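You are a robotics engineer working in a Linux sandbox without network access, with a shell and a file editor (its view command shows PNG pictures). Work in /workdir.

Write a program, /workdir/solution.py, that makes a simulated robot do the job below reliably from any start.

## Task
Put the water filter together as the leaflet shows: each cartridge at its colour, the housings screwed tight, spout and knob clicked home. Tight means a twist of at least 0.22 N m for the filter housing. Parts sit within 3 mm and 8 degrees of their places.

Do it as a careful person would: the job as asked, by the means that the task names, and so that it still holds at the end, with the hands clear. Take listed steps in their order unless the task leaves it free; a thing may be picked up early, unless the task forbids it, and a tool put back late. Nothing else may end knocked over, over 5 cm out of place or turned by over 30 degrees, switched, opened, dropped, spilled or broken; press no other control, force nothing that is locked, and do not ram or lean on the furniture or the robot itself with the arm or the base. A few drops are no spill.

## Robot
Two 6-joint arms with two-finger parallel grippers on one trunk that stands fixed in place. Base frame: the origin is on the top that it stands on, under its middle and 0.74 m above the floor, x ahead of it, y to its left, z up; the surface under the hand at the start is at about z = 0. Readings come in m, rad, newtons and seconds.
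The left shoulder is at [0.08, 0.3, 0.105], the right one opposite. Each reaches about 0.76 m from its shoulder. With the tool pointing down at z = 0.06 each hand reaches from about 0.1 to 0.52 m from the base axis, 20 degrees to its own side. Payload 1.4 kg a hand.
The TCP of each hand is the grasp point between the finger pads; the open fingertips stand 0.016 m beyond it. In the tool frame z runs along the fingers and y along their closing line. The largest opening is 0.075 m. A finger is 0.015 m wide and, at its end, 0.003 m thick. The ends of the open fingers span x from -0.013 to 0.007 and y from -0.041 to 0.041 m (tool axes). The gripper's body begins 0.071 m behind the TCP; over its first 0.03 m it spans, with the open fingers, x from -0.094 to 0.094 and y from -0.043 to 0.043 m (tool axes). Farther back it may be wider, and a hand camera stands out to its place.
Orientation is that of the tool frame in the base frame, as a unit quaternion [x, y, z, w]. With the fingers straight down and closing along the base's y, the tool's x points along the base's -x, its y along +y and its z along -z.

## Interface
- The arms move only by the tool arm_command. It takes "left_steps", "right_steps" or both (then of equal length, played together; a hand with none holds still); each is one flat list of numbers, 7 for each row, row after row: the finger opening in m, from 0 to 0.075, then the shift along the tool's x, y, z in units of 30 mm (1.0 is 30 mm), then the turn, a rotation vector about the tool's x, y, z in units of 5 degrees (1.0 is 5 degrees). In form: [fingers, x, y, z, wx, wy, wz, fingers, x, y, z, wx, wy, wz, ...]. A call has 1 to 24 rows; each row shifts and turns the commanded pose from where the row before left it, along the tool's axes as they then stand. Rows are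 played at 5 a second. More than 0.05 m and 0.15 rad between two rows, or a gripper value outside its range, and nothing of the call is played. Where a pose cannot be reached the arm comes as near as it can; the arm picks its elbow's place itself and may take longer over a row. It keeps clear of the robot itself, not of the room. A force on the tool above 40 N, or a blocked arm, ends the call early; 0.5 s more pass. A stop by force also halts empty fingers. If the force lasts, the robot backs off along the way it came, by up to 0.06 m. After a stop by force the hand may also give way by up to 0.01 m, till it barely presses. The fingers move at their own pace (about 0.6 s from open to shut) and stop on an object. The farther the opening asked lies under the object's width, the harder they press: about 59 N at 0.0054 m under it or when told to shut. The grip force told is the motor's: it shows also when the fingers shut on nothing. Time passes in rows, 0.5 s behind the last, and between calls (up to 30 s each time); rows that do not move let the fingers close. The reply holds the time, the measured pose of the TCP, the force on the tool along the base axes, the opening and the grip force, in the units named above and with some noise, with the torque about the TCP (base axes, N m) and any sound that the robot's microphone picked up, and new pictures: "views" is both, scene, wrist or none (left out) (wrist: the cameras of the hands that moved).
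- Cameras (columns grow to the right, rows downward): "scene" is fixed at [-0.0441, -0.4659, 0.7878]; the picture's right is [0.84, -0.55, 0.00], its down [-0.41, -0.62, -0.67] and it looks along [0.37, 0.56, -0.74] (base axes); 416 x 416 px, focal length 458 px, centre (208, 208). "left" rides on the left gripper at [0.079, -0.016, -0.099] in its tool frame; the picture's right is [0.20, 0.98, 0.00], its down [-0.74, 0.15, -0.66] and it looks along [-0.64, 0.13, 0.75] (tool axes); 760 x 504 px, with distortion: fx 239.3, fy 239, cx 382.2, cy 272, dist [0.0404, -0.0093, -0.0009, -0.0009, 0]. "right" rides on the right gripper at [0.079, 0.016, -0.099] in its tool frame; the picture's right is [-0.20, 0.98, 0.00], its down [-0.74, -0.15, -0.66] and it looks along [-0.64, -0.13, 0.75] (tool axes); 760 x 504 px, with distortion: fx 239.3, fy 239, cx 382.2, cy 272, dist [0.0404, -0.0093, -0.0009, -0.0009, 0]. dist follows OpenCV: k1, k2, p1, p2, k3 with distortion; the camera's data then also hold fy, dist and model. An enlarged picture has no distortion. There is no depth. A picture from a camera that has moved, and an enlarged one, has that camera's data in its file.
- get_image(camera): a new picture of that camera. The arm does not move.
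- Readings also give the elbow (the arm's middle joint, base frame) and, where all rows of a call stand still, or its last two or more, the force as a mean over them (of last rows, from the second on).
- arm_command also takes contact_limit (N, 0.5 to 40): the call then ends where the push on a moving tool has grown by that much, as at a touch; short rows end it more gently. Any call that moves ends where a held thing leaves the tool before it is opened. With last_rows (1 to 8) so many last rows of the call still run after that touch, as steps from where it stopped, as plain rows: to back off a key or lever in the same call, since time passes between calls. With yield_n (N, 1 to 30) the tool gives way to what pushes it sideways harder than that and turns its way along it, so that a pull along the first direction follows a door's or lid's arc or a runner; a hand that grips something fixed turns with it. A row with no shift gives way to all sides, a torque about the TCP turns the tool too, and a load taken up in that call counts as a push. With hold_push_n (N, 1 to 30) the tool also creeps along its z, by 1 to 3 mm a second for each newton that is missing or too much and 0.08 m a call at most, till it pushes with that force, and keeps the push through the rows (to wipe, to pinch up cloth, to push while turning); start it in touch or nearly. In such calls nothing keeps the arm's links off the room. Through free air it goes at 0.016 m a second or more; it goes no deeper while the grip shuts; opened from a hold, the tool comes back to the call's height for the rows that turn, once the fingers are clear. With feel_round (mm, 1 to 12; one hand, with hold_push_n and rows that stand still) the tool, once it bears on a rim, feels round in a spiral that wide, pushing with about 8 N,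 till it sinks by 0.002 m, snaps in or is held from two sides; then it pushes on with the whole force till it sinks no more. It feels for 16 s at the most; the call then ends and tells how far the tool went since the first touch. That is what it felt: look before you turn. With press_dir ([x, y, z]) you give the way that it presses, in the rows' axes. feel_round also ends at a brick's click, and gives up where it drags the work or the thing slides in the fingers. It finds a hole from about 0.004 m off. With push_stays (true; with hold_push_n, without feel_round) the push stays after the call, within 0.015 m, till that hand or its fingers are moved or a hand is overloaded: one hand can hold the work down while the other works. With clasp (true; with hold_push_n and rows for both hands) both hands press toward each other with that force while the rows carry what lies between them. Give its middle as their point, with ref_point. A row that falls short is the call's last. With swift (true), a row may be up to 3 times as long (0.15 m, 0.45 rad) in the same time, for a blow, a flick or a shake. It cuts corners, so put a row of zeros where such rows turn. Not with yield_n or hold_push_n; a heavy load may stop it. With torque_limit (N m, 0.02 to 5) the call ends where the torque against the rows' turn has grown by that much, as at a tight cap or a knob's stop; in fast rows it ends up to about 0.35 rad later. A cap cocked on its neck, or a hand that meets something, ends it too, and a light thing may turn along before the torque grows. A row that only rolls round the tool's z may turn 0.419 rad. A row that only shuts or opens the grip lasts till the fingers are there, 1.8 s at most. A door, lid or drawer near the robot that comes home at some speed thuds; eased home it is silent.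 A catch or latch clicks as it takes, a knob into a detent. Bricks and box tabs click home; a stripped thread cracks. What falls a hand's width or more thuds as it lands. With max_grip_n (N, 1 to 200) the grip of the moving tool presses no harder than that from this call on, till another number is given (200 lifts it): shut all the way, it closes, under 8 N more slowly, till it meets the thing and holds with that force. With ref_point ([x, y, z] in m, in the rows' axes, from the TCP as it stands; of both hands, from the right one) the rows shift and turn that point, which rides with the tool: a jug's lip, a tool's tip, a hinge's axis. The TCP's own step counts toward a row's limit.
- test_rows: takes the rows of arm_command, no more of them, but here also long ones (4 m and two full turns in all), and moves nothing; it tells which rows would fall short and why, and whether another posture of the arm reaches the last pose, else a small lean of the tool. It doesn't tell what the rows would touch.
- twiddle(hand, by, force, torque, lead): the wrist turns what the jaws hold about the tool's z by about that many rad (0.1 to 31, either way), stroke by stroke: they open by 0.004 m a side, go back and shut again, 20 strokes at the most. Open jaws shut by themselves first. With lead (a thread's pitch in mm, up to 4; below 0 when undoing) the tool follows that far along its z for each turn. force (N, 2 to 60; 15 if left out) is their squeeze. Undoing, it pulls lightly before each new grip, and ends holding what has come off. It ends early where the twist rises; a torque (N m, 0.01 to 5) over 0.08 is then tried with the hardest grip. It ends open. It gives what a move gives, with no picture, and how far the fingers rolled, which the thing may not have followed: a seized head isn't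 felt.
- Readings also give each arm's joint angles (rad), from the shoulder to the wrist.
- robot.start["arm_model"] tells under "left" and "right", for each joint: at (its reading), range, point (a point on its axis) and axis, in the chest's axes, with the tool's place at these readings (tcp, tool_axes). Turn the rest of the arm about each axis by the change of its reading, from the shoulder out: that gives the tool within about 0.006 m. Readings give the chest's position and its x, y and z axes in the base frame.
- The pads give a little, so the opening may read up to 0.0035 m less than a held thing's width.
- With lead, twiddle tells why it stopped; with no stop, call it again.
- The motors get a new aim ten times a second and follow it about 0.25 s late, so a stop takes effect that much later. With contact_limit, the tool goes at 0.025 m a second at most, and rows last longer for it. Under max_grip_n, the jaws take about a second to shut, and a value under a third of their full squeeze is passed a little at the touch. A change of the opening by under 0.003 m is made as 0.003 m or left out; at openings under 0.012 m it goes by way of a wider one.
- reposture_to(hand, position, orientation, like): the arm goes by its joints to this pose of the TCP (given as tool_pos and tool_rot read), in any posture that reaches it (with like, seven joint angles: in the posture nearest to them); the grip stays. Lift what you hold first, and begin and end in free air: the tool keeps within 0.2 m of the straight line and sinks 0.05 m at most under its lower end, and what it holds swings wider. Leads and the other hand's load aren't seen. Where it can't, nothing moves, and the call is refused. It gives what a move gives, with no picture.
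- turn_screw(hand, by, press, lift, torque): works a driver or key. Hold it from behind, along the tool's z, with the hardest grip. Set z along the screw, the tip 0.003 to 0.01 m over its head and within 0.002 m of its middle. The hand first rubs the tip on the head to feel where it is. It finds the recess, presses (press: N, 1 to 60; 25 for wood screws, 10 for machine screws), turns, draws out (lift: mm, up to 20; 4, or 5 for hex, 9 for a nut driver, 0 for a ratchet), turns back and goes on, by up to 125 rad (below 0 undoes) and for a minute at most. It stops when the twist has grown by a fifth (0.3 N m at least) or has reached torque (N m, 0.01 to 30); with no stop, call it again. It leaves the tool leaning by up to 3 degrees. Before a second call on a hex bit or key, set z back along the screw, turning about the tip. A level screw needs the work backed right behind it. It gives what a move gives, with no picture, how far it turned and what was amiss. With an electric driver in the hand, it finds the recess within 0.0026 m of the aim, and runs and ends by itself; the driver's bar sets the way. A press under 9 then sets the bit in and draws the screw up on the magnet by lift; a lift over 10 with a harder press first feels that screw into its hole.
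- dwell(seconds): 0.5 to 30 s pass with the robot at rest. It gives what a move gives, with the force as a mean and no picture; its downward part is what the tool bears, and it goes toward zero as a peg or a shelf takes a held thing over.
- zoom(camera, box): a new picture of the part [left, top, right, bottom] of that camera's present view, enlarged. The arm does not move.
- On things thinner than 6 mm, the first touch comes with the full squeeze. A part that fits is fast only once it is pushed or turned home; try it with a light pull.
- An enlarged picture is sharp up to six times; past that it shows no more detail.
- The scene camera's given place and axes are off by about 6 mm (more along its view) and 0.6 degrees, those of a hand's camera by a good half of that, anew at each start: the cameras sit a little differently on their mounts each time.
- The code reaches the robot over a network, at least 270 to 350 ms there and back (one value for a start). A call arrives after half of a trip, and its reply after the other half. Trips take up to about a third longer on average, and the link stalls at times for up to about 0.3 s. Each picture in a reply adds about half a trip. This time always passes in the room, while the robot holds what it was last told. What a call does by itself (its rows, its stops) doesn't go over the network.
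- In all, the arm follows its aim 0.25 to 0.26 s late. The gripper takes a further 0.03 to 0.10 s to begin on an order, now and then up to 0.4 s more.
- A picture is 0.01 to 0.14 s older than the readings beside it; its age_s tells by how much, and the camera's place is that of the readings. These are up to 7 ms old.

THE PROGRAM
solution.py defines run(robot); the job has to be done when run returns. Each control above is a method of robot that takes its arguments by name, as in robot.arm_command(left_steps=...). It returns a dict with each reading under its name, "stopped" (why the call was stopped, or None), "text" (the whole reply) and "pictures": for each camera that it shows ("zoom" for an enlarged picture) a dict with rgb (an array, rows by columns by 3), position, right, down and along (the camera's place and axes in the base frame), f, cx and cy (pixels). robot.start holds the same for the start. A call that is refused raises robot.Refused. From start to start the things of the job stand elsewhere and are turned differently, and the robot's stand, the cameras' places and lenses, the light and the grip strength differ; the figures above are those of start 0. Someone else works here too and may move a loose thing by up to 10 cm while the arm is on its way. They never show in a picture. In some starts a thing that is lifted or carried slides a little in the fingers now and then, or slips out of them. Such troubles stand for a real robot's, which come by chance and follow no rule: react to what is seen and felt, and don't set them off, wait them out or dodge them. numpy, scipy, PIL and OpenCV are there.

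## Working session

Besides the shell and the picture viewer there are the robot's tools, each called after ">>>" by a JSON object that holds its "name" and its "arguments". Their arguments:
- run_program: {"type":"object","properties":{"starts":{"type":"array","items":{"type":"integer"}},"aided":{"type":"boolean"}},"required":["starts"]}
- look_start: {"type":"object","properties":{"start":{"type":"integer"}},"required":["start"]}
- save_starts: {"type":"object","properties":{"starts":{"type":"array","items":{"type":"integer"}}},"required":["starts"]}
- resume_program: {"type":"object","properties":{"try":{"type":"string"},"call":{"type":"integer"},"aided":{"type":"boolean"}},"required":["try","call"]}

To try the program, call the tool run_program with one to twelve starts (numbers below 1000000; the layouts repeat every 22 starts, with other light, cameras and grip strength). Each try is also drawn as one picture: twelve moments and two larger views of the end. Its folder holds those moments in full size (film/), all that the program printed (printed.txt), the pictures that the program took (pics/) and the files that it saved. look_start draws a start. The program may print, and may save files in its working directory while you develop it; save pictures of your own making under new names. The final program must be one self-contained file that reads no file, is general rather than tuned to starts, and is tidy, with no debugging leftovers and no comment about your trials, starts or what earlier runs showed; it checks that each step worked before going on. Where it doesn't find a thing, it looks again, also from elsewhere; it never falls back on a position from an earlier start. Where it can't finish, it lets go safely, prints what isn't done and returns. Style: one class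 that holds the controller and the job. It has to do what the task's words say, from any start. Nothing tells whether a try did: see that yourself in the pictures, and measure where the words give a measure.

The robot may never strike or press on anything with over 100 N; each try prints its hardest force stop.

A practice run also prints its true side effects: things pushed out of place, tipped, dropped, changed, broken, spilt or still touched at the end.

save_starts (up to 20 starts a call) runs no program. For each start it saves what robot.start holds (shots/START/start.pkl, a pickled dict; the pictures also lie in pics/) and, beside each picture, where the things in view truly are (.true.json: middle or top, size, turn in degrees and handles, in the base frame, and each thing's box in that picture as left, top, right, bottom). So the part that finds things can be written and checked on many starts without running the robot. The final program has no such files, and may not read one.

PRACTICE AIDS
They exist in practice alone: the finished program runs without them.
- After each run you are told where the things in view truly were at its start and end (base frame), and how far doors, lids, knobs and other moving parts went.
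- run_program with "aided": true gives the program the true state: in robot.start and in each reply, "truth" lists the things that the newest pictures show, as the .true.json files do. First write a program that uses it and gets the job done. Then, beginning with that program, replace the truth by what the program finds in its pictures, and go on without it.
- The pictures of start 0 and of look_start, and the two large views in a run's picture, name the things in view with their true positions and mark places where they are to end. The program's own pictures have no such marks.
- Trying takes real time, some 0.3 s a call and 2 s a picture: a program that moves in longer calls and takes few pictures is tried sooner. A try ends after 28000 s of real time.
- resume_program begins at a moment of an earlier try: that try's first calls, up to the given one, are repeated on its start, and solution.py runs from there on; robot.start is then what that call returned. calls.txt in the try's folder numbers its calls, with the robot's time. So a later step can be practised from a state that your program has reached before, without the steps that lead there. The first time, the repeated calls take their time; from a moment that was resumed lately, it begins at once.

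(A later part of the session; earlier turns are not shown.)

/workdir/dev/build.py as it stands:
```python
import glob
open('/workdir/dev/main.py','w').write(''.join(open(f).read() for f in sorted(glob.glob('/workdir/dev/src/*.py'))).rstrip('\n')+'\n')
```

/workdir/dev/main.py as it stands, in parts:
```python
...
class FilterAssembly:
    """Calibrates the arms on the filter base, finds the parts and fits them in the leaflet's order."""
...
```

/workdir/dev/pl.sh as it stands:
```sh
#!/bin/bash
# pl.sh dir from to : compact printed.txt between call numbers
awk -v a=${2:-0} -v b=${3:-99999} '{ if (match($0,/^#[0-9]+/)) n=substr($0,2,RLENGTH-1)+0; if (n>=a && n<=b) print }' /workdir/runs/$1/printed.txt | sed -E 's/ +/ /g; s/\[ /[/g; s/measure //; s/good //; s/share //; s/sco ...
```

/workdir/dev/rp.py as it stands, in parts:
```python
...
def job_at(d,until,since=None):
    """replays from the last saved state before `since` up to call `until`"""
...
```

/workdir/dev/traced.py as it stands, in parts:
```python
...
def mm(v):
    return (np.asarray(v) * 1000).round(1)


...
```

>>> {"name": "run_program", "arguments": {"starts": [0,5,2,9], "aided": true}}

```text
start 0: the program ran to its end; ended at 1409 s after 647 calls; force stops 0; side effects: purifier housing1 is still touched; picture: runs/031_start0/film.png
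truly, at the start (base frame, m): housing seal middle [0.415, 0.29, 0.021], turned -90.0 degrees; sediment cartridge middle [0.273, 0.345, 0.055], turned -5.0 degrees; housing seal middle [0.415, 0.198, 0.021], turned -90.0 degrees; carbon cartridge middle [0.33, 0.37, 0.055], turned -90.0 degrees; housing seal middle [0.415, 0.106, 0.021], turned -90.0 degrees; ceramic cartridge middle [0.205, 0.399, 0.055], turned 167.0 degrees; filter housing middle [0.245, -0.13, 0.066], turned -90.0 degrees; filter housing middle [0.267, -0.263, 0.037], turned -166.0 degrees; filter housing middle [0.34, -0.175, 0.066], turned -90.0 degrees; filter spout middle [0.43, -0.098, 0.087], turned -90.0 degrees; flow knob middle [0.474, 0.065, 0.021], turned 41.0 degrees; grey filter board middle [0.355, 0.095, 0.014], turned -90.0 degrees; water filter base middle [0.28, 0.095, 0.046], turned -90.0 degrees; leaflet middle [0.644, 0.077, 0.133], turned -92.0 degrees
truly, at the end (base frame, m): sediment cartridge middle [0.28, 0.215, 0.107], turned -52.0 degrees; housing seal middle [0.28, 0.215, 0.048], turned -30.0 degrees; carbon cartridge middle [0.28, 0.134, 0.107], turned -150.0 degrees; housing seal middle [0.28, 0.133, 0.048], turned -45.0 degrees; ceramic cartridge middle [0.28, 0.068, 0.113], turned 58.0 degrees; filter housing middle [0.28, 0.216, 0.106], turned -53.0 degrees; filter housing middle [0.215, -0.442, 0.39], turned 125.0 degrees; filter housing middle [0.28, 0.134, 0.106], turned -50.0 degrees; flow knob middle [0.474, 0.065, 0.021], turned 41.0 degrees
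ue housing n1 good 46 share 0.96 score 0.58/0.62  [  0.5 -44.5 167.3] ax [  -3.    5. 1000.] moved [-0.3  0.8 -0. ] ERR [-0.7 -0.2 -0.7] tilt 0.3/1
#615 1342s   lower 99.0 [  1.3 -45.1 158.6] ax [   0.    0. 1000.]
#616 1342s   look right fit 91 0.84 
        measure blue housing n1 good 45 share 0.94 score 0.56/0.60  [ -0.1 -43.5 158.5] ax [  -2.    5. 1000.] moved [-0.2  0.7 -0.3] ERR [-0.2 -0.3 -1.5] tilt 0.3/1
#617 1344s   lower 80.0 [  2.8 -35.7 155.8] ax [-25. -53. 998.]
Setback: the housing met something on its way down.
#618 1346s === step 8 blue housing try 14
#620 1356s   look right fit 97 0.92 
        measure blue housing n1 good 44 share 0.92 score 0.58/0.62  [  0.2 -43.9 166.5] ax [   1.    4. 1000.] moved [-0.   0.7 -0.2] ERR [-0.7 -0.6 -1.5] tilt 0.2/1
#622 1360s   lower 99.0 [  0.7 -44.  158.5] ax [  -2.   -1. 1000.]
#623 1360s   look right fit 90 0.84 
        measure blue housing n1 good 47 share 0.98 score 0.64/0.66  [  1.1 -43.3 158.6] ax [  -6.   -1. 1000.] moved [ 0.1  0.8 -0. ] ERR [-1.2 -0.4 -1.4] tilt 0.3/1
#624 1362s   lower 80.0 [  2.5 -35.2 155.7] ax [-28. -52. 998.]
Setback: the housing met something on its way down.
#625 1364s === step 8 blue housing try 15
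#627 1370s   look right fit 94 0.9 
        measure blue housing n1 good 47 share 0.98 score 0.61/0.63  [  0.1 -43.1 167.5] ax [   1.    4. 1000.] moved [ 0.1  0.9 -0.2] ERR [-0.9  0.1 -1.5] tilt 0.2/1
#631 1376s   lower 99.0 [  0.5 -43.8 158.7] ax [  -0.    2. 1000.]
#632 1376s   look right fit 94 0.87 
        measure blue housing n1 good 46 share 0.96 score 0.60/0.63  [  0.7 -42.9 158.3] ax [   0.   -1. 1000.] moved [-0.1  0.8 -0.2] ERR [-0.3  0.  -0.7] tilt 0.0/1
#633 1379s   lower 80.0 [  1.3 -32.8 155.3] ax [-29. -55. 998.]
Setback: the housing met something on its way down.
#634 1381s === step 8 blue housing try 16
#636 1387s   look right fit 95 0.9 
        measure blue housing n1 good 45 share 0.94 score 0.65/0.68  [ -0.  -43.8 167.8] ax [   6.    4. 1000.] moved [-0.3  0.7 -0.3] ERR [-0.7 -0.5 -1.2] tilt 0.4/1
#642 1396s   lower 99.0 [  0.7 -44.6 159.1] ax [   1.    1. 1000.]
#643 1396s   look right fit 96 0.89 
        measure blue housing n1 good 44 share 0.92 score 0.54/0.59  [  0.3 -43.8 158.5] ax [  -5.    2. 1000.] moved [ 0.1  0.6 -0.4] ERR [-0.9 -0.6 -0.5] tilt 0.3/1
#644 1398s   lower 80.0 [  4.1 -35.9 155.4] ax [-26. -56. 998.]
Setback: the housing met something on its way down.
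Not fitted: blue housing, teal knob, chrome spout.
#647 1409s end; cpu 190

start 5: the program ran to its end; ended at 2074 s after 1066 calls; force stops 7, the hardest at 42 N; side effects: purifier base tipped; purifier housing0 is still touched; purifier knob is still touched; picture: runs/031_start5/film.png
truly, at the start (base frame, m): housing seal middle [0.365, 0.39, 0.021], turned -90.0 degrees; sediment cartridge middle [0.225, 0.403, 0.055], turned -118.0 degrees; housing seal middle [0.365, 0.298, 0.021], turned -90.0 degrees; carbon cartridge middle [0.28, 0.47, 0.055], turned -90.0 degrees; housing seal middle [0.365, 0.206, 0.021], turned -90.0 degrees; ceramic cartridge middle [0.265, 0.542, 0.055], turned 143.0 degrees; filter housing middle [0.195, -0.03, 0.066], turned -90.0 degrees; filter housing middle [0.158, -0.113, 0.037], turned -122.0 degrees; filter spout middle [0.38, 0.002, 0.087], turned -90.0 degrees; flow knob middle [0.445, 0.068, 0.021], turned -177.0 degrees; grey filter board middle [0.305, 0.195, 0.014], turned -90.0 degrees; leaflet middle [0.59, 0.216, 0.133], turned -89.0 degrees; water filter base middle [0.23, 0.195, 0.046], turned -90.0 degrees
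truly, at the end (base frame, m): housing seal middle [0.207, 0.423, 0.235], turned -48.0 degrees; sediment cartridge middle [0.179, 0.326, 0.091], turned -44.0 degrees; carbon cartridge middle [0.17, 0.356, 0.167], turned -43.0 degrees; ceramic cartridge middle [0.16, 0.386, 0.242], turned 153.0 degrees; filter housing middle [0.18, 0.327, 0.093], turned 133.0 degrees; filter housing middle [0.162, 0.388, 0.244], turned -35.0 degrees; filter housing middle [0.171, 0.358, 0.169], turned 125.0 degrees; filter spout middle [0.38, 0.0, 0.087], turned -90.0 degrees; flow knob middle [0.206, 0.424, 0.311], turned 126.0 degrees; water filter base middle [0.214, 0.409, 0.195], turned 107.0 degrees; grey filter board middle [0.305, 0.194, 0.014], turned -90.0 degrees
0.2 -0.8  9.2] ERR [-0.8  0.2  9.2] tilt 0.3/0
#1048 2027s === step 9 teal knob try 15
#1048 2027s take teal knob [ -25.8 -114.7   58.2] ax [  -3.   -5. 1000.] left tilt 0 at [-0.3  1.  21. ]
      #1049  stops so far: 7, the hardest at 42 N
#1050 2030s   look left fit 61 0.72 
        measure teal knob n1 good 18 share 0.44 score 1.00/1.00  [ -25.6 -118.5   55.9] ax [  -4.    0. 1000.] moved [ 0.2 -3.8 -2.3] ERR [-0.7 -3.5  6.9] tilt 0.2/0
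      #1051  stops so far: 7, the hardest at 42 N
      #1052  stops so far: 7, the hardest at 42 N
      #1053  stops so far: 7, the hardest at 42 N
      #1054  stops so far: 7, the hardest at 42 N
      #1055  stops so far: 7, the hardest at 42 N
      #1056  stops so far: 7, the hardest at 42 N
      #1057  stops so far: 7, the hardest at 42 N
#1057 2043s   shut 24.3 41.9
      #1058  stops so far: 7, the hardest at 42 N
#1059 2045s   look left fit 35 0.61 
        measure teal knob n1 good 13 share 0.62 score 0.52/0.63  [ -26.3 -116.2   63.9] ax [  18.   -9. 1000.] moved [-0.7  0.  -1.2] ERR [-0.1 -2.3  5.9] tilt 1.2/2
        measure teal knob n1 good 18 share 0.78 score 0.79/0.79  [ -25.4 -119.8   58.4] ax [  6. 182. 983.] moved [ 0.1 -1.5 -6.8] ERR [ 0.6 -3.8  0.3] tilt 10.5/2
      #1060  stops so far: 7, the hardest at 42 N
#1061 2052s   look left fit 17 0.42 UNSOUND
        measure teal knob n1 good 7 share 0.30 score 0.51/0.55 UNSOUND [ -39.1 -115.5   54.3] ax [ 90.   9. 996.] moved [-0.7 -0.6  0.4] ERR [-13.   -1.4   2.3] tilt 5.2/2
        measure teal knob n1 good 7 share 0.32 score 0.49/0.52 UNSOUND [ -39.1 -115.4   54.7] ax [ 96.  12. 995.] moved [-0.6 -0.5  0.7] ERR [-12.9  -1.2   2.6] tilt 5.6/2
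Setback: the knob is not seen between the fingers.
#1061 2052s === step 9 teal knob try 16
      #1062  stops so far: 7, the hardest at 42 N
#1063 2057s   look left fit 18 0.43 UNSOUND
        measure teal knob n1 good 6 share 0.26 score 0.32/0.54 UNSOUND [ -39.9 -115.1   55.2] ax [ 82.   0. 997.] moved [-0.6 -0.8  0.7] ERR [-13.9  -1.    2.2] tilt 4.7/2
        measure teal knob n1 good 6 share 0.27 score 0.24/0.50 UNSOUND [ -39.3 -114.5   57.5] ax [ 83.  -2. 996.] moved [ 0.1 -0.3  3. ] ERR [-13.2  -0.5   4.5] tilt 4.8/2
Setback: the knob is not seen between the fingers.
      #1064  stops so far: 7, the hardest at 42 N
      #1065  stops so far: 7, the hardest at 42 N
      #1066  stops so far: 7, the hardest at 42 N
Setback: stopped on the way.
Not fitted: teal knob, chrome spout.
#1066 2074s end; cpu 141

start 2: the program ran to its end; ended at 1737 s after 805 calls; force stops 0; side effects: none; picture: runs/031_start2/film.png
truly, at the start (base frame, m): housing seal middle [0.365, 0.29, 0.021], turned -90.0 degrees; sediment cartridge middle [0.154, 0.349, 0.055], turned 50.0 degrees; housing seal middle [0.365, 0.198, 0.021], turned -90.0 degrees; carbon cartridge middle [0.355, 0.386, 0.055], turned 53.0 degrees; housing seal middle [0.365, 0.106, 0.021], turned -90.0 degrees; ceramic cartridge middle [0.251, 0.442, 0.055], turned -24.0 degrees; filter housing middle [0.167, -0.122, 0.037], turned 122.0 degrees; filter housing middle [0.195, -0.25, 0.037], turned 127.0 degrees; filter housing middle [0.29, -0.175, 0.066], turned -90.0 degrees; filter spout middle [0.38, -0.099, 0.087], turned -90.0 degrees; flow knob middle [0.431, 0.001, 0.021], turned -86.0 degrees; grey filter board middle [0.305, 0.095, 0.014], turned -90.0 degrees; water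 filter base middle [0.23, 0.095, 0.046], turned -90.0 degrees; leaflet middle [0.592, 0.075, 0.133], turned -92.0 degrees
truly, at the end (base frame, m): housing seal middle [0.229, 0.052, 0.048], turned -72.0 degrees; sediment cartridge middle [0.23, 0.216, 0.107], turned -41.0 degrees; housing seal middle [0.23, 0.217, 0.048], turned -45.0 degrees; carbon cartridge middle [0.23, 0.134, 0.107], turned -8.0 degrees; housing seal middle [0.229, 0.134, 0.048], turned -62.0 degrees; ceramic cartridge middle [0.23, 0.052, 0.107], turned -115.0 degrees; filter housing middle [0.23, 0.052, 0.106], turned -37.0 degrees; filter housing middle [0.23, 0.134, 0.106], turned -131.0 degrees; filter housing middle [0.23, 0.216, 0.106], turned -55.0 degrees; filter spout middle [0.249, -0.071, 0.125], turned -91.0 degrees; flow knob middle [0.204, -0.018, 0.06], turned -70.0 degrees
157.1 -158.5    8.4] ax [-65. -54. 996.] moved [ 1.7  0.2 -0.5] ERR [ 5.3  1.3 -4.8] tilt 4.9/4
#763 1667s   shut 7.6 53.3
#765 1669s   look right fit 67 1.0 
        measure chrome spout n1 good 29 share 0.67 score 0.67/0.60  [ 156.1 -158.5   37.8] ax [-52. -47. 998.] moved [0.7 0.2 1.2] ERR [ 5.7  1.4 -3.9] tilt 4.0/4
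        measure chrome spout n1 good 26 share 0.68 score 0.68/0.60  [ 164.1 -156.5   41.6] ax [-96. -48. 994.] moved [5.3 2.1 4.7] ERR [10.7  2.8 -1.5] tilt 6.2/4
#767 1675s   look right fit 137 0.96 
        measure chrome spout n1 good 34 share 0.77 score 0.77/0.60  [  17.5 -144.1   78.8] ax [  16.   19. 1000.] moved [ 0.3 -3.   1.3] ERR [ 1.1  1.4 -2.2] tilt 1.4/1
#770 1680s   lower 22.0 [  20.5 -138.1   67.5] ax [  -1.    3. 1000.]
#771 1680s   look right fit 133 0.99 
        measure chrome spout n1 good 30 share 0.70 score 0.70/0.60  [  22.1 -135.5   67.6] ax [ -12.  -16. 1000.] moved [0.8 1.3 1.2] ERR [ 1.4  2.3 -2.4] tilt 1.1/0
        measure chrome spout n1 good 29 share 0.69 score 0.69/0.60  [  22.2 -133.5   69.2] ax [-13. -38. 999.] moved [0.8 1.6 2.7] ERR [ 1.3  2.6 -1.4] tilt 2.3/0
#775 1686s   lower 20.0 [  19.9 -138.3   66.6] ax [  -2.    2. 1000.]
#777 1689s   press 2.5 [  18.8 -139.    60.4] ax [  -2.   -5. 1000.] [-1.8, -2.1, 2.6] CLICK
#783 1697s   lower 20.0 [  20.7 -139.    65.5] ax [  -2.    4. 1000.]
#785 1701s   press 2.5 [  20.9 -140.4   60.4] ax [  -8.   -6. 1000.] [-2.3, -2.6, 3.7] CLICK
#791 1708s   lower 20.0 [  20.1 -135.8   65.2] ax [   3.    3. 1000.]
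#793 1712s   press 2.5 [  20.5 -136.2   46.9] ax [  -2.    0. 1000.] [-0.6, 1.1, 3.1] CLICK
#794 1713s   press 7 [  19.1 -137.7   45.3] ax [   5.    5. 1000.] [0.8, 2.1, 12.7] 
#795 1714s   press 12 [  19.1 -137.3   44.5] ax [  -1.   -1. 1000.] [-1.8, -0.9, 14.2] 
#796 1716s   press 16 [  18.6 -137.8   43.8] ax [   1.    0. 1000.] [-0.6, 0.6, 19.6] 
#797 1717s   press 19 [  17.4 -138.9   41.6] ax [   5.    5. 1000.] [-0.1, -0.9, 22.3] 
      #798  heard: snap
#798 1718s   press 22 [  15.8 -139.7   38.5] ax [  15.   12. 1000.] [-1.0, 1.1, 24.3] CLICK
#799 1720s   press 25 [  15.9 -139.5   37.1] ax [  10.    7. 1000.] [-1.5, 0.1, 27.7] CLICK
#803 1726s   look right fit 130 0.98 
        measure chrome spout n1 good 51 share 0.67 score 0.67/0.60  [  19.5 -137.8   46.3] ax [  10.    1. 1000.] moved [0.2 0.2 0.3] ERR [ 0.6  0.2 -2.2] tilt 0.6/0
#803 1726s === step 10 chrome spout try 7
Setback: stopped on the way.
The filter is put together.
#805 1736s end; cpu 136

start 9: the program ran to its end; ended at 605 s after 243 calls; force stops 0; side effects: purifier clay is still touched; picture: runs/031_start9/film.png
truly, at the start (base frame, m): housing seal middle [0.415, 0.34, 0.021], turned -90.0 degrees; sediment cartridge middle [0.275, 0.401, 0.055], turned -128.0 degrees; housing seal middle [0.415, 0.248, 0.021], turned -90.0 degrees; carbon cartridge middle [0.379, 0.46, 0.055], turned 152.0 degrees; housing seal middle [0.415, 0.156, 0.021], turned -90.0 degrees; ceramic cartridge middle [0.291, 0.559, 0.017], turned -179.0 degrees; filter housing middle [0.245, -0.08, 0.066], turned -90.0 degrees; filter housing middle [0.262, -0.18, 0.037], turned -97.0 degrees; filter housing middle [0.386, -0.133, 0.037], turned -14.0 degrees; filter spout middle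 [0.43, -0.048, 0.087], turned -90.0 degrees; flow knob middle [0.448, 0.089, 0.021], turned -81.0 degrees; water filter base middle [0.28, 0.145, 0.046], turned -90.0 degrees; grey filter board middle [0.355, 0.145, 0.014], turned -90.0 degrees
truly, at the end (base frame, m): housing seal middle [0.279, 0.101, 0.048], turned 150.0 degrees; sediment cartridge middle [0.28, 0.265, 0.107], turned -173.0 degrees; housing seal middle [0.28, 0.265, 0.048], turned -15.0 degrees; carbon cartridge middle [0.279, 0.183, 0.107], turned 91.0 degrees; housing seal middle [0.28, 0.184, 0.048], turned -30.0 degrees; ceramic cartridge middle [0.206, 0.445, 0.403], turned 149.0 degrees; filter housing middle [0.245, -0.08, 0.066], turned -90.0 degrees; filter housing middle [0.386, -0.133, 0.037], turned -14.0 degrees; filter spout middle [0.43, -0.049, 0.087], turned -90.0 degrees; flow knob middle [0.448, 0.089, 0.021], turned -81.0 degrees
12
#233 558s   look left fit 123 0.99 
        measure red cartridge n1 good 13 share 0.54 score -0.44/0.44 UNSOUND [ 56.9 284.9  40.2] ax [   7.  -17. 1000.] moved [-0.6  0.4 -0.1] ERR [0.2 1.2 1.2] tilt 1.0/179
        measure red cartridge n1 good 14 share 0.56 score -0.44/0.44 UNSOUND [ 57.  284.6  37.4] ax [   4.   -2. 1000.] moved [-0.5  0.7 -2.9] ERR [ 0.2  1.5 -1.6] tilt 0.3/179
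Setback: the cartridge is not seen between the fingers.
#233 558s === step 5 red cartridge try 13
#235 567s   look left fit 109 0.91 
        measure red cartridge n1 good 14 share 0.58 score -0.42/0.42 UNSOUND [-11.3 389.   29.9] ax [   6.   -6. 1000.] moved [-0.9  0.5 -0.1] ERR [0.  0.7 1.9] tilt 0.5/180
        measure red cartridge n1 good 15 share 0.62 score -0.41/0.41 UNSOUND [-11.2 388.9  30.2] ax [   4.   -5. 1000.] moved [-0.9  0.5  0.2] ERR [0.  0.7 2.2] tilt 0.4/180
Setback: the cartridge is not seen between the fingers.
#235 567s === step 5 red cartridge try 14
#237 576s   look left fit 123 0.99 
        measure red cartridge n1 good 15 share 0.62 score -0.45/0.45 UNSOUND [ 58.4 284.3  38.4] ax [  -0.   10. 1000.] moved [-0.5  0.6 -1.4] ERR [0.4 1.7 0.4] tilt 0.5/179
        measure red cartridge n1 good 11 share 0.46 score -0.46/0.46 UNSOUND [ 57.9 284.9  39. ] ax [  12.  -12. 1000.] moved [-0.5  0.3 -0.8] ERR [0.4 1.4 1. ] tilt 0.9/179
Setback: the cartridge is not seen between the fingers.
#237 576s === step 5 red cartridge try 15
#239 584s   look left fit 110 0.91 
        measure red cartridge n1 good 15 share 0.62 score -0.42/0.42 UNSOUND [-11.4 389.3  29.4] ax [   6.   -6. 1000.] moved [-0.6  0.3  0. ] ERR [ 0.8 -0.   1.4] tilt 0.5/180
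        measure red cartridge n1 good 13 share 0.54 score -0.42/0.42 UNSOUND [-11.5 389.3  29.4] ax [   7.   -7. 1000.] moved [-0.7  0.3 -0.1] ERR [ 0.8 -0.   1.4] tilt 0.5/180
Setback: the cartridge is not seen between the fingers.
#239 584s === step 5 red cartridge try 16
#241 593s   look left fit 121 0.99 
        measure red cartridge n1 good 12 share 0.50 score -0.43/0.43 UNSOUND [ 58.3 285.3  39. ] ax [  13.  -12. 1000.] moved [-0.5  0.5 -0.2] ERR [0.8 0.7 1. ] tilt 1.0/179
        measure red cartridge n1 good 14 share 0.56 score -0.42/0.42 UNSOUND [ 58.6 284.8  37.2] ax [   2.    4. 1000.] moved [-0.6  0.8 -2.1] ERR [ 0.7  1.  -0.8] tilt 0.3/179
Setback: the cartridge is not seen between the fingers.
Not fitted: red cartridge, blue housing, blue housing, blue housing, teal knob, chrome spout.
#243 605s end; cpu 163
```

```bash
cd /workdir/dev; (python coll.py 031_start0 031_start2 > coll1.txt 2>&1 &) ; (python coll.py 031_start5 031_start9 > coll2.txt 2>&1 &); ./pl.sh 031_start0 130 260 | grep -v "stroke\|look"
```

```text
#130 306s lower 19.0 [0.7 -43.5 81.9] ax [-1. -2. 1000.]
 black seal n1 39 0.97 0.62/0.62 [-0.7 -43.7 81.9] ax [-3. -1. 1000.] moved [-0.8 0.1 -0.2] ERR [-0.7 1.3 0.9] tilt 0.2/0
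#137 315s lower 3.0 [0.1 -43.7 65.8] ax [1. -4. 1000.]
 black seal n1 38 0.95 0.62/0.62 [-0.3 -43.6 65.4] ax [5. -3. 1000.] moved [-0.6 0.3 0.1] ERR [-0.3 1.4 0.4] tilt 0.3/0
#143 322s lower 0 [-0.1 -43.5 64.1] ax [1. -3. 1000.]
#145 326s === step 2 black seal try 2
 black seal n1 26 1.00 0.44/0.44 [-0.1 -43.6 47. ] ax [-4. 3. 1000.] moved [-0.1 0.4 1.5] ERR [-0.1 0.4 1. ] tilt 0.3/0
#156 342s === step 2 black seal try 3
#156 342s === step 3 yellow cartridge try 1
#156 342s take yellow cartridge [-7.1 249.9 10. ] ax [0. 0. 1000.] left tilt 15 at [0.2 0. 48.2]
 yellow cartridge n1 64 0.97 1.00/1.00 [-7.7 249.9 9.5] ax [-2. 0. 1000.] moved [-0.7 0.1 -0.5] ERR [-0.8 -0.1 -0.5] tilt 0.1/0
#164 361s shut 34.6 32.7
 yellow cartridge n1 26 0.96 0.82/0.82 [-8.4 249.6 39.9] ax [-4. -2. 1000.] moved [-0.2 0. 0.9] ERR [-1.5 -0.5 -0.1] tilt 0.3/0
 yellow cartridge n1 27 1.00 0.83/0.83 [1.1 120.2 94.7] ax [3. -2. 1000.] moved [-0.5 0.3 -0. ] ERR [-0.7 0.1 -0.3] tilt 0.2/0
#171 380s lower 24.0 [0.4 119.6 86.2] ax [-1. 1. 1000.]
 yellow cartridge n1 27 1.00 0.83/0.83 [-0.2 120.5 85.7] ax [0. 0. 1000.] moved [-0.8 -0.2 -0.4] ERR [-1.1 0.5 -0.3] tilt 0.0/0
#174 383s lower 22.0 [-0.5 120. 83.9] ax [2. -0. 1000.]
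#176 387s press 2.5 [-0.4 121.1 61.7] ax [6. -9. 1000.] [-0.4, -0.2, 1.8] 
 yellow cartridge n1 64 0.97 0.95/1.00 [-0.9 120.1 61. ] ax [1. -0. 1000.] moved [-0.9 0. -0.5] ERR [0.1 0. -1. ] tilt 0.0/0
#180 392s === step 3 yellow cartridge try 2
#180 392s === step 4 black cartridge try 1
#180 392s take black cartridge [50. 275.2 10. ] ax [-0. -0. 1000.] left tilt 15 at [0.2 0. 48.2]
 black cartridge n1 65 0.98 0.71/0.73 [49.4 274.7 9.7] ax [-6. 0. 1000.] moved [-0.9 -0.5 -0.3] ERR [-0.9 -0.3 -0.3] tilt 0.3/0
#187 411s shut 34.3 34.6
 black cartridge n1 27 1.00 0.70/0.70 [47.9 273. 40.1] ax [2. 2. 1000.] moved [-0.5 0. 0. ] ERR [-1. 0.1 -0.9] tilt 0.2/0
 black cartridge n1 27 1.00 0.34/0.34 [-1.2 38.8 92.3] ax [8. -5. 1000.] moved [-0.5 -0. -0.2] ERR [-0.9 0.6 -0.7] tilt 0.6/0
#197 430s lower 24.0 [-0.4 38.5 85.1] ax [1. -2. 1000.]
 black cartridge n1 27 1.00 0.37/0.37 [-1.4 38.2 85.1] ax [1. 0. 1000.] moved [-0.5 0.1 -0.1] ERR [-0.3 0.2 -0.9] tilt 0.1/0
#201 435s lower 22.0 [0.7 38.1 84. ] ax [-1. 5. 1000.]
#203 438s press 2.5 [-1.1 38.2 61.8] ax [5. -9. 1000.] [1.7, -0.2, 4.9] 
 black cartridge n1 63 0.95 0.24/0.24 [-0.4 38.4 61.3] ax [-1. 1. 1000.] moved [-0.5 0.5 -0.2] ERR [-0.5 0.5 -0.7] tilt 0.1/0
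#207 444s === step 4 black cartridge try 2
#207 444s === step 5 red cartridge try 1
#207 444s take red cartridge [-75.4 301.8 10. ] ax [-0. -0. 1000.] left tilt 15 at [0.1 0.2 48.2]
 red cartridge n1 64 0.97 0.90/0.93 [-75.5 303.1 10. ] ax [-3. -4. 1000.] moved [-0.3 1.1 -0. ] ERR [-0.7 -1.1 -0. ] tilt 0.3/0
#216 466s shut 34.6 34.8
 red cartridge n1 26 0.96 0.69/0.72 [-77.8 302.3 40.1] ax [-2. -5. 1000.] moved [-0.5 0.3 0.4] ERR [-0.9 -2. 0.1] tilt 0.3/0
 red cartridge n1 28 1.00 0.83/0.83 [-2.4 -42.9 92.7] ax [4. -14. 1000.] moved [-0.4 -0.1 -0.5] ERR [-1.2 0.4 -0.3] tilt 0.8/1
#227 489s lower 24.0 [1.1 -43.1 83.4] ax [1. 1. 1000.]
 red cartridge n1 28 1.00 0.83/0.83 [-0.9 -44.3 83. ] ax [5. -0. 1000.] moved [-0.6 -0.6 -0.3] ERR [-0.6 0.7 -1. ] tilt 0.3/0
#230 492s lower 22.0 [0.6 -43.6 82.8] ax [1. -4. 1000.]
#232 496s press 2.5 [-0.8 -42.4 61.1] ax [2. -10. 1000.] [0.4, 0.0, 4.1] 
 red cartridge n1 64 0.97 1.00/1.00 [-1.1 -43.7 61. ] ax [-1. 1. 1000.] moved [-1.1 0.3 -0.5] ERR [-0.1 0.3 -1. ] tilt 0.1/0
#236 501s === step 5 red cartridge try 2
#236 501s === step 6 blue housing try 1
#236 501s take blue housing [-35.1 -224.9 10. ] ax [0. -0. 1000.] left tilt 30 at [-0. 0.1 77.2]
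 blue housing n1 74 0.88 0.80/0.80 [-35.8 -224.9 9.8] ax [-1. 7. 1000.] moved [-0.8 0.4 -0.2] ERR [-0.9 0.5 -0.2] tilt 0.4/0
#246 522s shut 52.8 35.1
 blue housing n1 44 0.73 0.72/0.72 [-37.7 -221.6 33.6] ax [11. -23. 1000.] moved [-0.1 -1. -0.3] ERR [-1.1 -0.9 -0.5] tilt 1.5/1
 blue housing n1 50 0.81 0.93/0.93 [-2.8 120.5 166.3] ax [36. -20. 999.] moved [2.3 -1.3 -2.8] ERR [4.2 -1.6 -4.8] tilt 2.4/1
#257 542s lower 99.0 [-0.8 119.4 156.7] ax [7. 1. 1000.]
 blue housing n1 52 0.84 0.93/0.93 [-1.7 119.5 156.6] ax [10. 5. 1000.] moved [-0.6 0.4 -0.4] ERR [3.8 -2.2 -4.4] tilt 0.6/3
```

View /workdir/runs/031_start0/film.png

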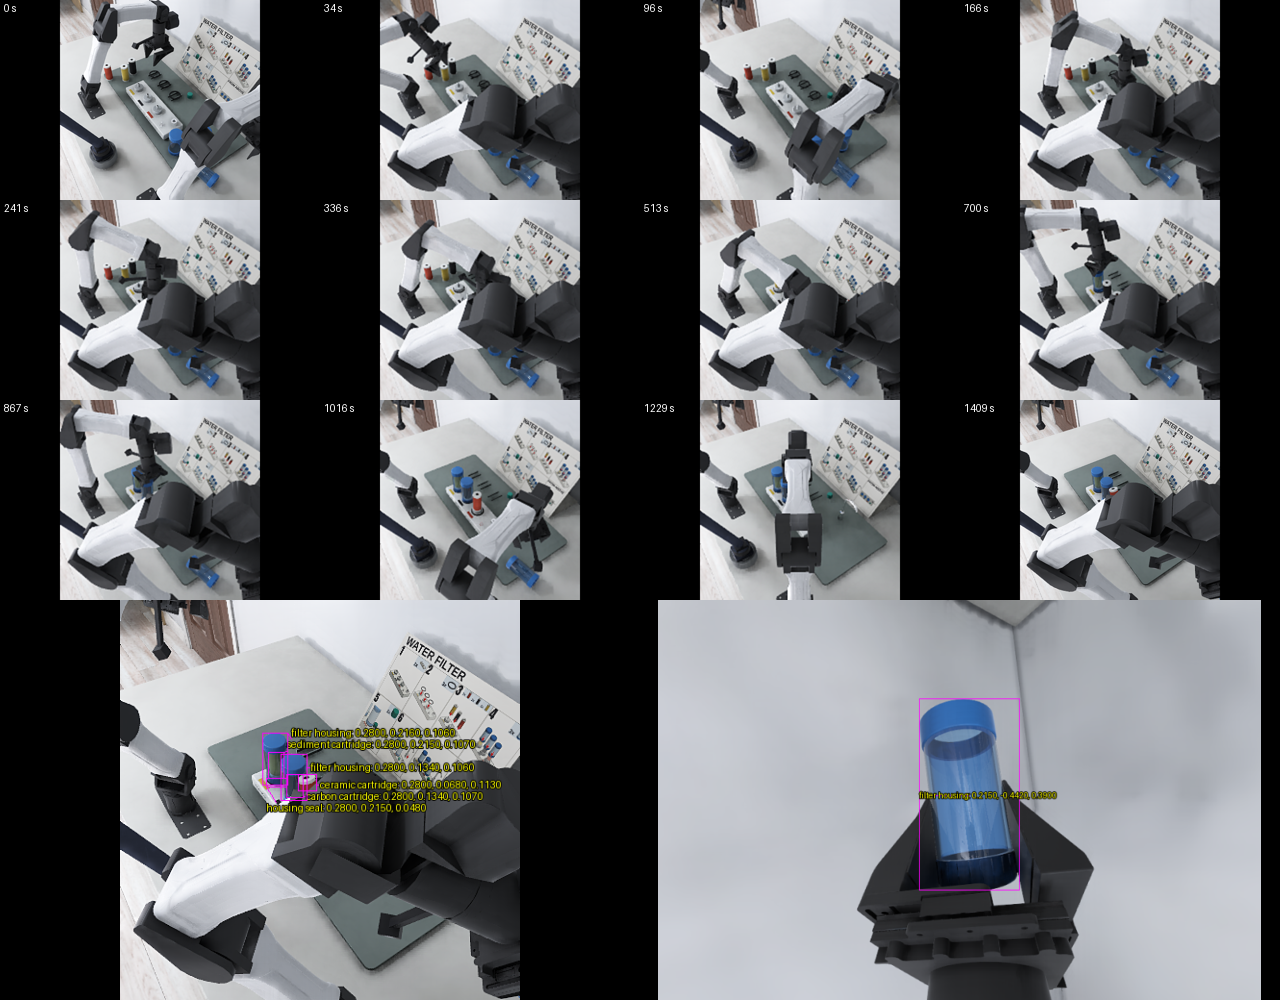

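```bash
cd /workdir/dev; ./pl.sh 031_start0 257 520 | grep -v "look"
```

```text
#257 542s lower 99.0 [-0.8 119.4 156.7] ax [7. 1. 1000.]
 blue housing n1 52 0.84 0.93/0.93 [-1.7 119.5 156.6] ax [10. 5. 1000.] moved [-0.6 0.4 -0.4] ERR [3.8 -2.2 -4.4] tilt 0.6/3
#263 549s lower 80.0 [-0.2 119.6 139. ] ax [2. -2. 1000.]
 blue housing n1 49 0.79 0.93/0.93 [-0.5 120.3 138.5] ax [2. 2. 1000.] moved [-0.8 0.2 -0.2] ERR [4.7 -1.6 -4.5] tilt 0.1/3
#270 560s lower 8.0 [-1. 121. 65.4] ax [9. -4. 1000.]
 blue housing n1 52 0.84 0.80/0.93 [-1.7 119.5 65.5] ax [7. 1. 1000.] moved [-0.6 -0.1 -0.2] ERR [4.6 -1.4 -4.5] tilt 0.4/3
#275 566s lower 5.0 [-0.3 119.4 63.7] ax [-3. -2. 1000.]
#277 569s press 2.5 [-3.3 121.2 57.1] ax [17. -7. 1000.] [2.2, 1.0, 4.6] 
 blue housing n1 74 0.87 0.87/1.00 [0.3 119.8 57.9] ax [1. 3. 1000.] moved [0.3 -0. -1.1] ERR [0.3 -0. -1.1] tilt 0.2/0
#281 574s === step 6 blue housing try 2
#281 574s screw left tilt 12 x 105
#289 597s stroke 11 8 twist 0.09
#293 609s stroke 11 8 twist 0.09
#299 624s stroke 11 8 twist 0.08
#304 637s stroke 11 8 twist 0.11
#309 650s stroke 11 8 twist 0.05
#315 665s stroke 11 8 twist 0.1
#319 677s stroke 11 8 twist 0.07
#325 692s stroke 11 8 twist 0.07
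#330 706s stroke 11 8 twist 0.08
#334 718s stroke 11 8 twist 0.07
#338 730s stroke 11 8 twist 0.44
#340 734s shut 52.8 29.1
 twist 0.24
 twist 0.34
 twist 0.39
 twist 0.42
 twist 0.54
 blue housing n1 77 0.96 0.60/1.00 [-0. 120.1 48.7] ax [-3. -2. 1000.] moved [-0.2 -0.1 -0.8] ERR [-0.2 -0.1 -1.3] tilt 0.2/0
#350 747s === step 6 blue housing try 3
#350 747s === step 7 blue housing try 1
#350 747s take blue housing [59.8 -269.7 10. ] ax [0. -0. 1000.] right tilt 45 at [-0.7 -0.2 77.1]
 blue housing n1 79 0.93 1.00/1.00 [61.4 -269.7 8.4] ax [-4. -1. 1000.] moved [1.4 -0. -1.6] ERR [1.2 0.2 -1.6] tilt 0.3/0
#357 767s shut 52.8 34.5
 blue housing n1 51 0.81 0.64/0.93 [57.3 -270.9 32.5] ax [24. 3. 1000.] moved [-0. 0.1 -0.2] ERR [1.6 0.2 -1.5] tilt 1.4/1
 blue housing n1 51 0.82 0.55/0.68 [-4. 31.9 162.4] ax [25. 56. 998.] moved [-1.7 -2.5 -5.2] ERR [0.4 -0. -0.7] tilt 3.5/4
#368 786s lower 99.0 [-1.4 38.6 156.9] ax [3. 1. 1000.]
 blue housing n1 43 0.68 0.64/0.75 [-0.1 40. 155.1] ax [-6. -10. 1000.] moved [0.8 1.3 -1.5] ERR [0.6 0.5 -1.9] tilt 0.7/1
 blue housing n1 48 0.77 0.55/0.69 [-1.2 38.5 156.2] ax [7. 9. 1000.] moved [0.4 0.8 -0.5] ERR [0.2 0. -0.8] tilt 0.7/1
#373 792s lower 80.0 [-1.6 38.7 139. ] ax [-0. 2. 1000.]
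 blue housing n1 40 0.63 0.54/0.65 [0.6 38.3 138.5] ax [4. 5. 1000.] moved [0. 0.7 -0.3] ERR [0.8 0.6 -2.5] tilt 0.3/1
 blue housing n1 40 0.62 0.56/0.72 [0.5 38.1 138.2] ax [18. 22. 1000.] moved [0.7 1.4 -0.6] ERR [1.5 1.3 -2.9] tilt 1.6/1
#378 800s lower 8.0 [0. 37.9 66.2] ax [3. 3. 1000.]
 blue housing n1 42 0.66 0.63/0.74 [0.1 38.6 65.7] ax [14. 16. 1000.] moved [1. 1.1 -0.5] ERR [0.9 1.5 -2.4] tilt 1.2/1
 blue housing n1 42 0.66 0.55/0.76 [-0.1 38.2 65.5] ax [26. 32. 999.] moved [1.5 1.7 -0.6] ERR [1.4 2. -2.5] tilt 2.4/1
#385 809s lower 5.0 [-1.6 37.6 62.7] ax [0. 4. 1000.]
#387 812s press 2.5 [-1.3 38.8 56.2] ax [6. -4. 1000.] [0.7, -0.7, 2.7] 
 blue housing n1 68 0.78 0.80/0.80 [0.2 38.8 57.7] ax [3. 5. 1000.] moved [0.3 1.1 -1.3] ERR [0.3 1.1 -1.3] tilt 0.3/0
#391 817s === step 7 blue housing try 2
#391 817s screw left tilt 12 x 105
#402 849s stroke 11 8 twist 0.13
#406 861s stroke 11 8 twist 0.05
#410 873s stroke 11 8 twist 0.1
#415 886s stroke 11 8 twist 0.07
#419 898s stroke 11 8 twist 0.05
#424 912s stroke 11 8 twist 0.05
#428 924s stroke 11 8 twist 0.04
#435 940s stroke 11 8 twist 0.05
#442 956s stroke 11 8 twist 0.08
#450 973s stroke 11 8 twist 0.08
#454 985s stroke 11 8 twist 0.34
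#456 989s shut 53.3 28.6
 twist 0.2
 twist 0.37
 twist 0.57
 blue housing n1 76 0.97 0.73/1.00 [-0. 38. 49.] ax [-5. -1. 1000.] moved [-0.3 -0. -0.5] ERR [-0.3 -0. -1. ] tilt 0.3/0
#464 1000s === step 7 blue housing try 3
#464 1000s === step 8 blue housing try 1
#467 1010s LOST teal knob [193.9 -29.7 10. ] ax [0. 0. 1000.]
 blue housing n1 59 0.71 0.87/1.00 [-1.6 -410. 33.6] ax [-192. 981. 19.] moved [0.4 1.9 -2.1] ERR [0.7 3. -2.3] tilt 88.9/89
#467 1010s take blue housing [-1.6 -410. 33.6] ax [-192. 981. 19.] right tilt 60 at [-1.2 0. 57.9]
 blue housing n1 73 0.88 0.68/1.00 [-4.4 -411.8 33.2] ax [-202. 979. 15.] moved [-3.4 -2. -0.7] ERR [-2.7 1. -3. ] tilt 89.1/89
#476 1030s shut 52.6 34.6
 blue housing n1 46 0.92 0.48/0.80 [-3.8 -410.9 62.3] ax [-204. 979. 2.] moved [0.7 0.3 -0.4] ERR [-2.2 1.9 -2.5] tilt 89.9/90
 blue housing n1 46 0.96 0.29/0.56 [6.4 -72.7 143.7] ax [5. 96. 995.] moved [-1.8 -1.5 1. ] ERR [-1.3 -1.3 -0.6] tilt 5.5/7
#487 1055s lower 99.0 [6.2 -69.4 144.8] ax [-4. 97. 995.]
 blue housing n1 47 0.98 0.29/0.56 [6.5 -69.5 144.8] ax [-3. 105. 994.] moved [-0. 0.6 0. ] ERR [-1.7 -1.6 -0.5] tilt 6.0/7
#494 1066s lower 80.0 [12.5 -55.2 139.8] ax [-40. 36. 999.]
 blue housing n1 20 0.44 0.40/0.56 [12.5 -55.7 141.9] ax [-18. 65. 998.] moved [0.3 1.3 1.4] ERR [-0.5 2. -0.2] tilt 3.9/14
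 blue housing n1 34 0.72 0.34/0.61 [8.1 -64.2 142.7] ax [49. 188. 981.] moved [-0.5 -0.3 1.2] ERR [-1.2 0.4 -0.4] tilt 11.2/14
#496 1070s lower 8.0 [37.2 -57.5 80.6] ax [-97. 8. 995.]
Setback: the housing met something on its way down.
#497 1074s === step 8 blue housing try 2
 blue housing n1 39 0.83 0.41/0.73 [60.7 -235.2 71.4] ax [12. -994. -108.] moved [0.4 0.3 1.7] ERR [-0.6 0.2 0.4] tilt 96.2/100
#501 1092s set down at [60. -238. 36.8] [-0. -1. 0.]
#506 1099s lower 8.0 [60.2 -237.6 45.2] ax [-10. -1000. -3.]
#508 1102s press 2.5 [61.1 -238.8 39.4] ax [-1. -1000. 3.] [1.4, 0.4, 4.0] 
#511 1108s === step 8 blue housing try 3
 teal knob n2 77 0.92 1.84/1.84 [193.1 -28.5 7.8] ax [-52. 50. 997.] moved [-0.9 1.5 -2.2] ERR [-1.5 3.1 -2.2] tilt 4.2/0
 teal knob n2 55 0.65 1.41/1.84 [201.7 -31.2 20. ] ax [-946. 324. 7.] moved [-2.1 1.8 -2.6] ERR [-2.7 3.4 -0.9] tilt 89.6/0
 teal knob n2 0 0.00 -1.00/1.00 UNSOUND [-26. -114. 49.] ax [0. 0. 1000.] moved [0. 0. 0.] ERR [-220. -83. 39.] tilt 0.0/0
#515 1119s take blue housing [60. -238. 36.8] ax [-0. -1000. 0.] right tilt 45 at [-0.7 0. 58.1]
 blue housing n1 73 0.84 0.68/1.00 [66.5 -236.5 34.5] ax [-14. -1000. -9.] moved [5.7 1.5 -2.8] ERR [-0.3 1.5 -3. ] tilt 90.5/90
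```

```bash
cd /workdir/dev; cat > h1.py <<'EOF'
from rp import *
d,a,b=sys.argv[1],int(sys.argv[2]),int(sys.argv[3])
class K(Keep):
    pass
old=traced.FilterAssembly.send
def send(s,arm,aims,**o):
    r=old(s,arm,aims,**o)
    if a<=s.robot.n<=b: print('   >>',s.robot.n,arm.name,len(aims),'aim',aims[-1],'aim-q',mm(aims[-1]-arm.q).round(),'F',s.reply[arm.name+'_force'],s.reply[arm.name+'_ft_torque'],[l for l in s.reply['text'].split('\n') if not l.startswith(('left','right','chest','time'))])
    return r
traced.FilterAssembly.send=send
j=job_at(d,b,a)
EOF
python h1.py 031_start0 478 497 | grep ">>" | sed -E 's/ +/ /g; s/\[ /[/g'; cat coll1.txt coll2.txt
```

```text
 >> 480 right 37 aim [0.9605 -0.1564 0.3026 0.3743 0.1054 -0.086 ] aim-q [17. -19. -27. -75. 48. 42.] F [2.1, -4.9, -3.1] [-0.26, -0.03, 0.08] []
 >> 482 right 6 aim [0.9764 -0.1165 0.3064 0.3561 0.108 -0.0811] aim-q [16. 16. -18. -94. 80. 39.] F [-0.4, -6.2, 0.1] [-0.39, -0.01, 0.02] []
 >> 483 right 5 aim [0.9764 -0.1165 0.3064 0.3561 0.108 -0.0811] aim-q [16. 16. -18. -94. 81. 37.] F [0.6, -6.2, -0.2] [-0.4, -0.04, 0.03] []
 >> 484 right 5 aim [0.9764 -0.1165 0.3064 0.3561 0.108 -0.0775] aim-q [16. 12. -13. -96. 82. 38.] F [1.1, -6.7, 0.1] [-0.42, -0.02, 0.04] []
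 >> 485 right 5 aim [0.9764 -0.1161 0.3259 0.3561 0.108 -0.075 ] aim-q [13. 13. 3. -90. 88. 38.] F [1.0, -4.5, 2.5] [-0.38, -0.03, 0.01] []
 >> 486 right 5 aim [0.9784 -0.1161 0.3068 0.3521 0.108 -0.0732] aim-q [16. 12. -13. -98. 87. 40.] F [0.1, -6.5, -1.3] [-0.4, -0.07, -0.02] []
 >> 487 right 5 aim [0.9784 -0.1161 0.3256 0.3521 0.108 -0.0732] aim-q [13. 12. 3. -92. 91. 38.] F [0.2, -4.5, 3.8] [-0.42, 0.01, 0.01] []
 >> 489 right 5 aim [0.9781 -0.1361 0.4109 0.2611 0.1126 -0.0717] aim-q [12. 23. 12. -71. 93. 36.] F [1.5, -4.8, 5.0] [-0.44, 0.02, 0.08] []
 >> 490 right 4 aim [0.9781 -0.1206 0.4109 0.2611 0.1126 -0.0717] aim-q [12. 35. 10. -61. 92. 37.] F [0.0, -6.8, 4.4] [-0.46, 0.02, 0.02] []
 >> 491 right 4 aim [0.9781 -0.1131 0.4127 0.2591 0.1126 -0.0717] aim-q [11. 35. 13. -52. 96. 36.] F [-1.0, -7.8, 3.9] [-0.44, 0.01, 0.01] []
 >> 492 right 4 aim [0.9783 -0.1079 0.4127 0.2577 0.1126 -0.0717] aim-q [12. 34. 11. -44. 90. 38.] F [1.4, -4.7, 6.6] [-0.46, 0.08, 0.07] []
 >> 493 right 3 aim [0.9783 -0.1047 0.4127 0.2568 0.1167 -0.0717] aim-q [13. 33. 10. -39. 92. 37.] F [-1.3, -7.3, 3.8] [-0.43, 0.02, 0.03] []
 >> 494 right 3 aim [0.9783 -0.1026 0.4127 0.2561 0.1196 -0.0717] aim-q [14. 33. 10. -37. 90. 39.] F [0.2, -6.3, 4.8] [-0.43, 0.02, 0.03] []
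 >> 496 right 14 aim [0.9562 -0.0876 0.8514 -0.3772 0.1327 -0.0548] aim-q [31. 29. 15. 22. 128. 69.] F [2.3, -6.1, 6.6] [-0.4, -0.18, 0.01] []
 >> 497 right 17 aim [0.9813 -0.0952 0.2668 0.4082 0.118 -0.0727] aim-q [4. 6. -22. -11. 21. 11.] F [-1.9, -5.0, -4.6] [0.01, -0.09, 0.01] []
```

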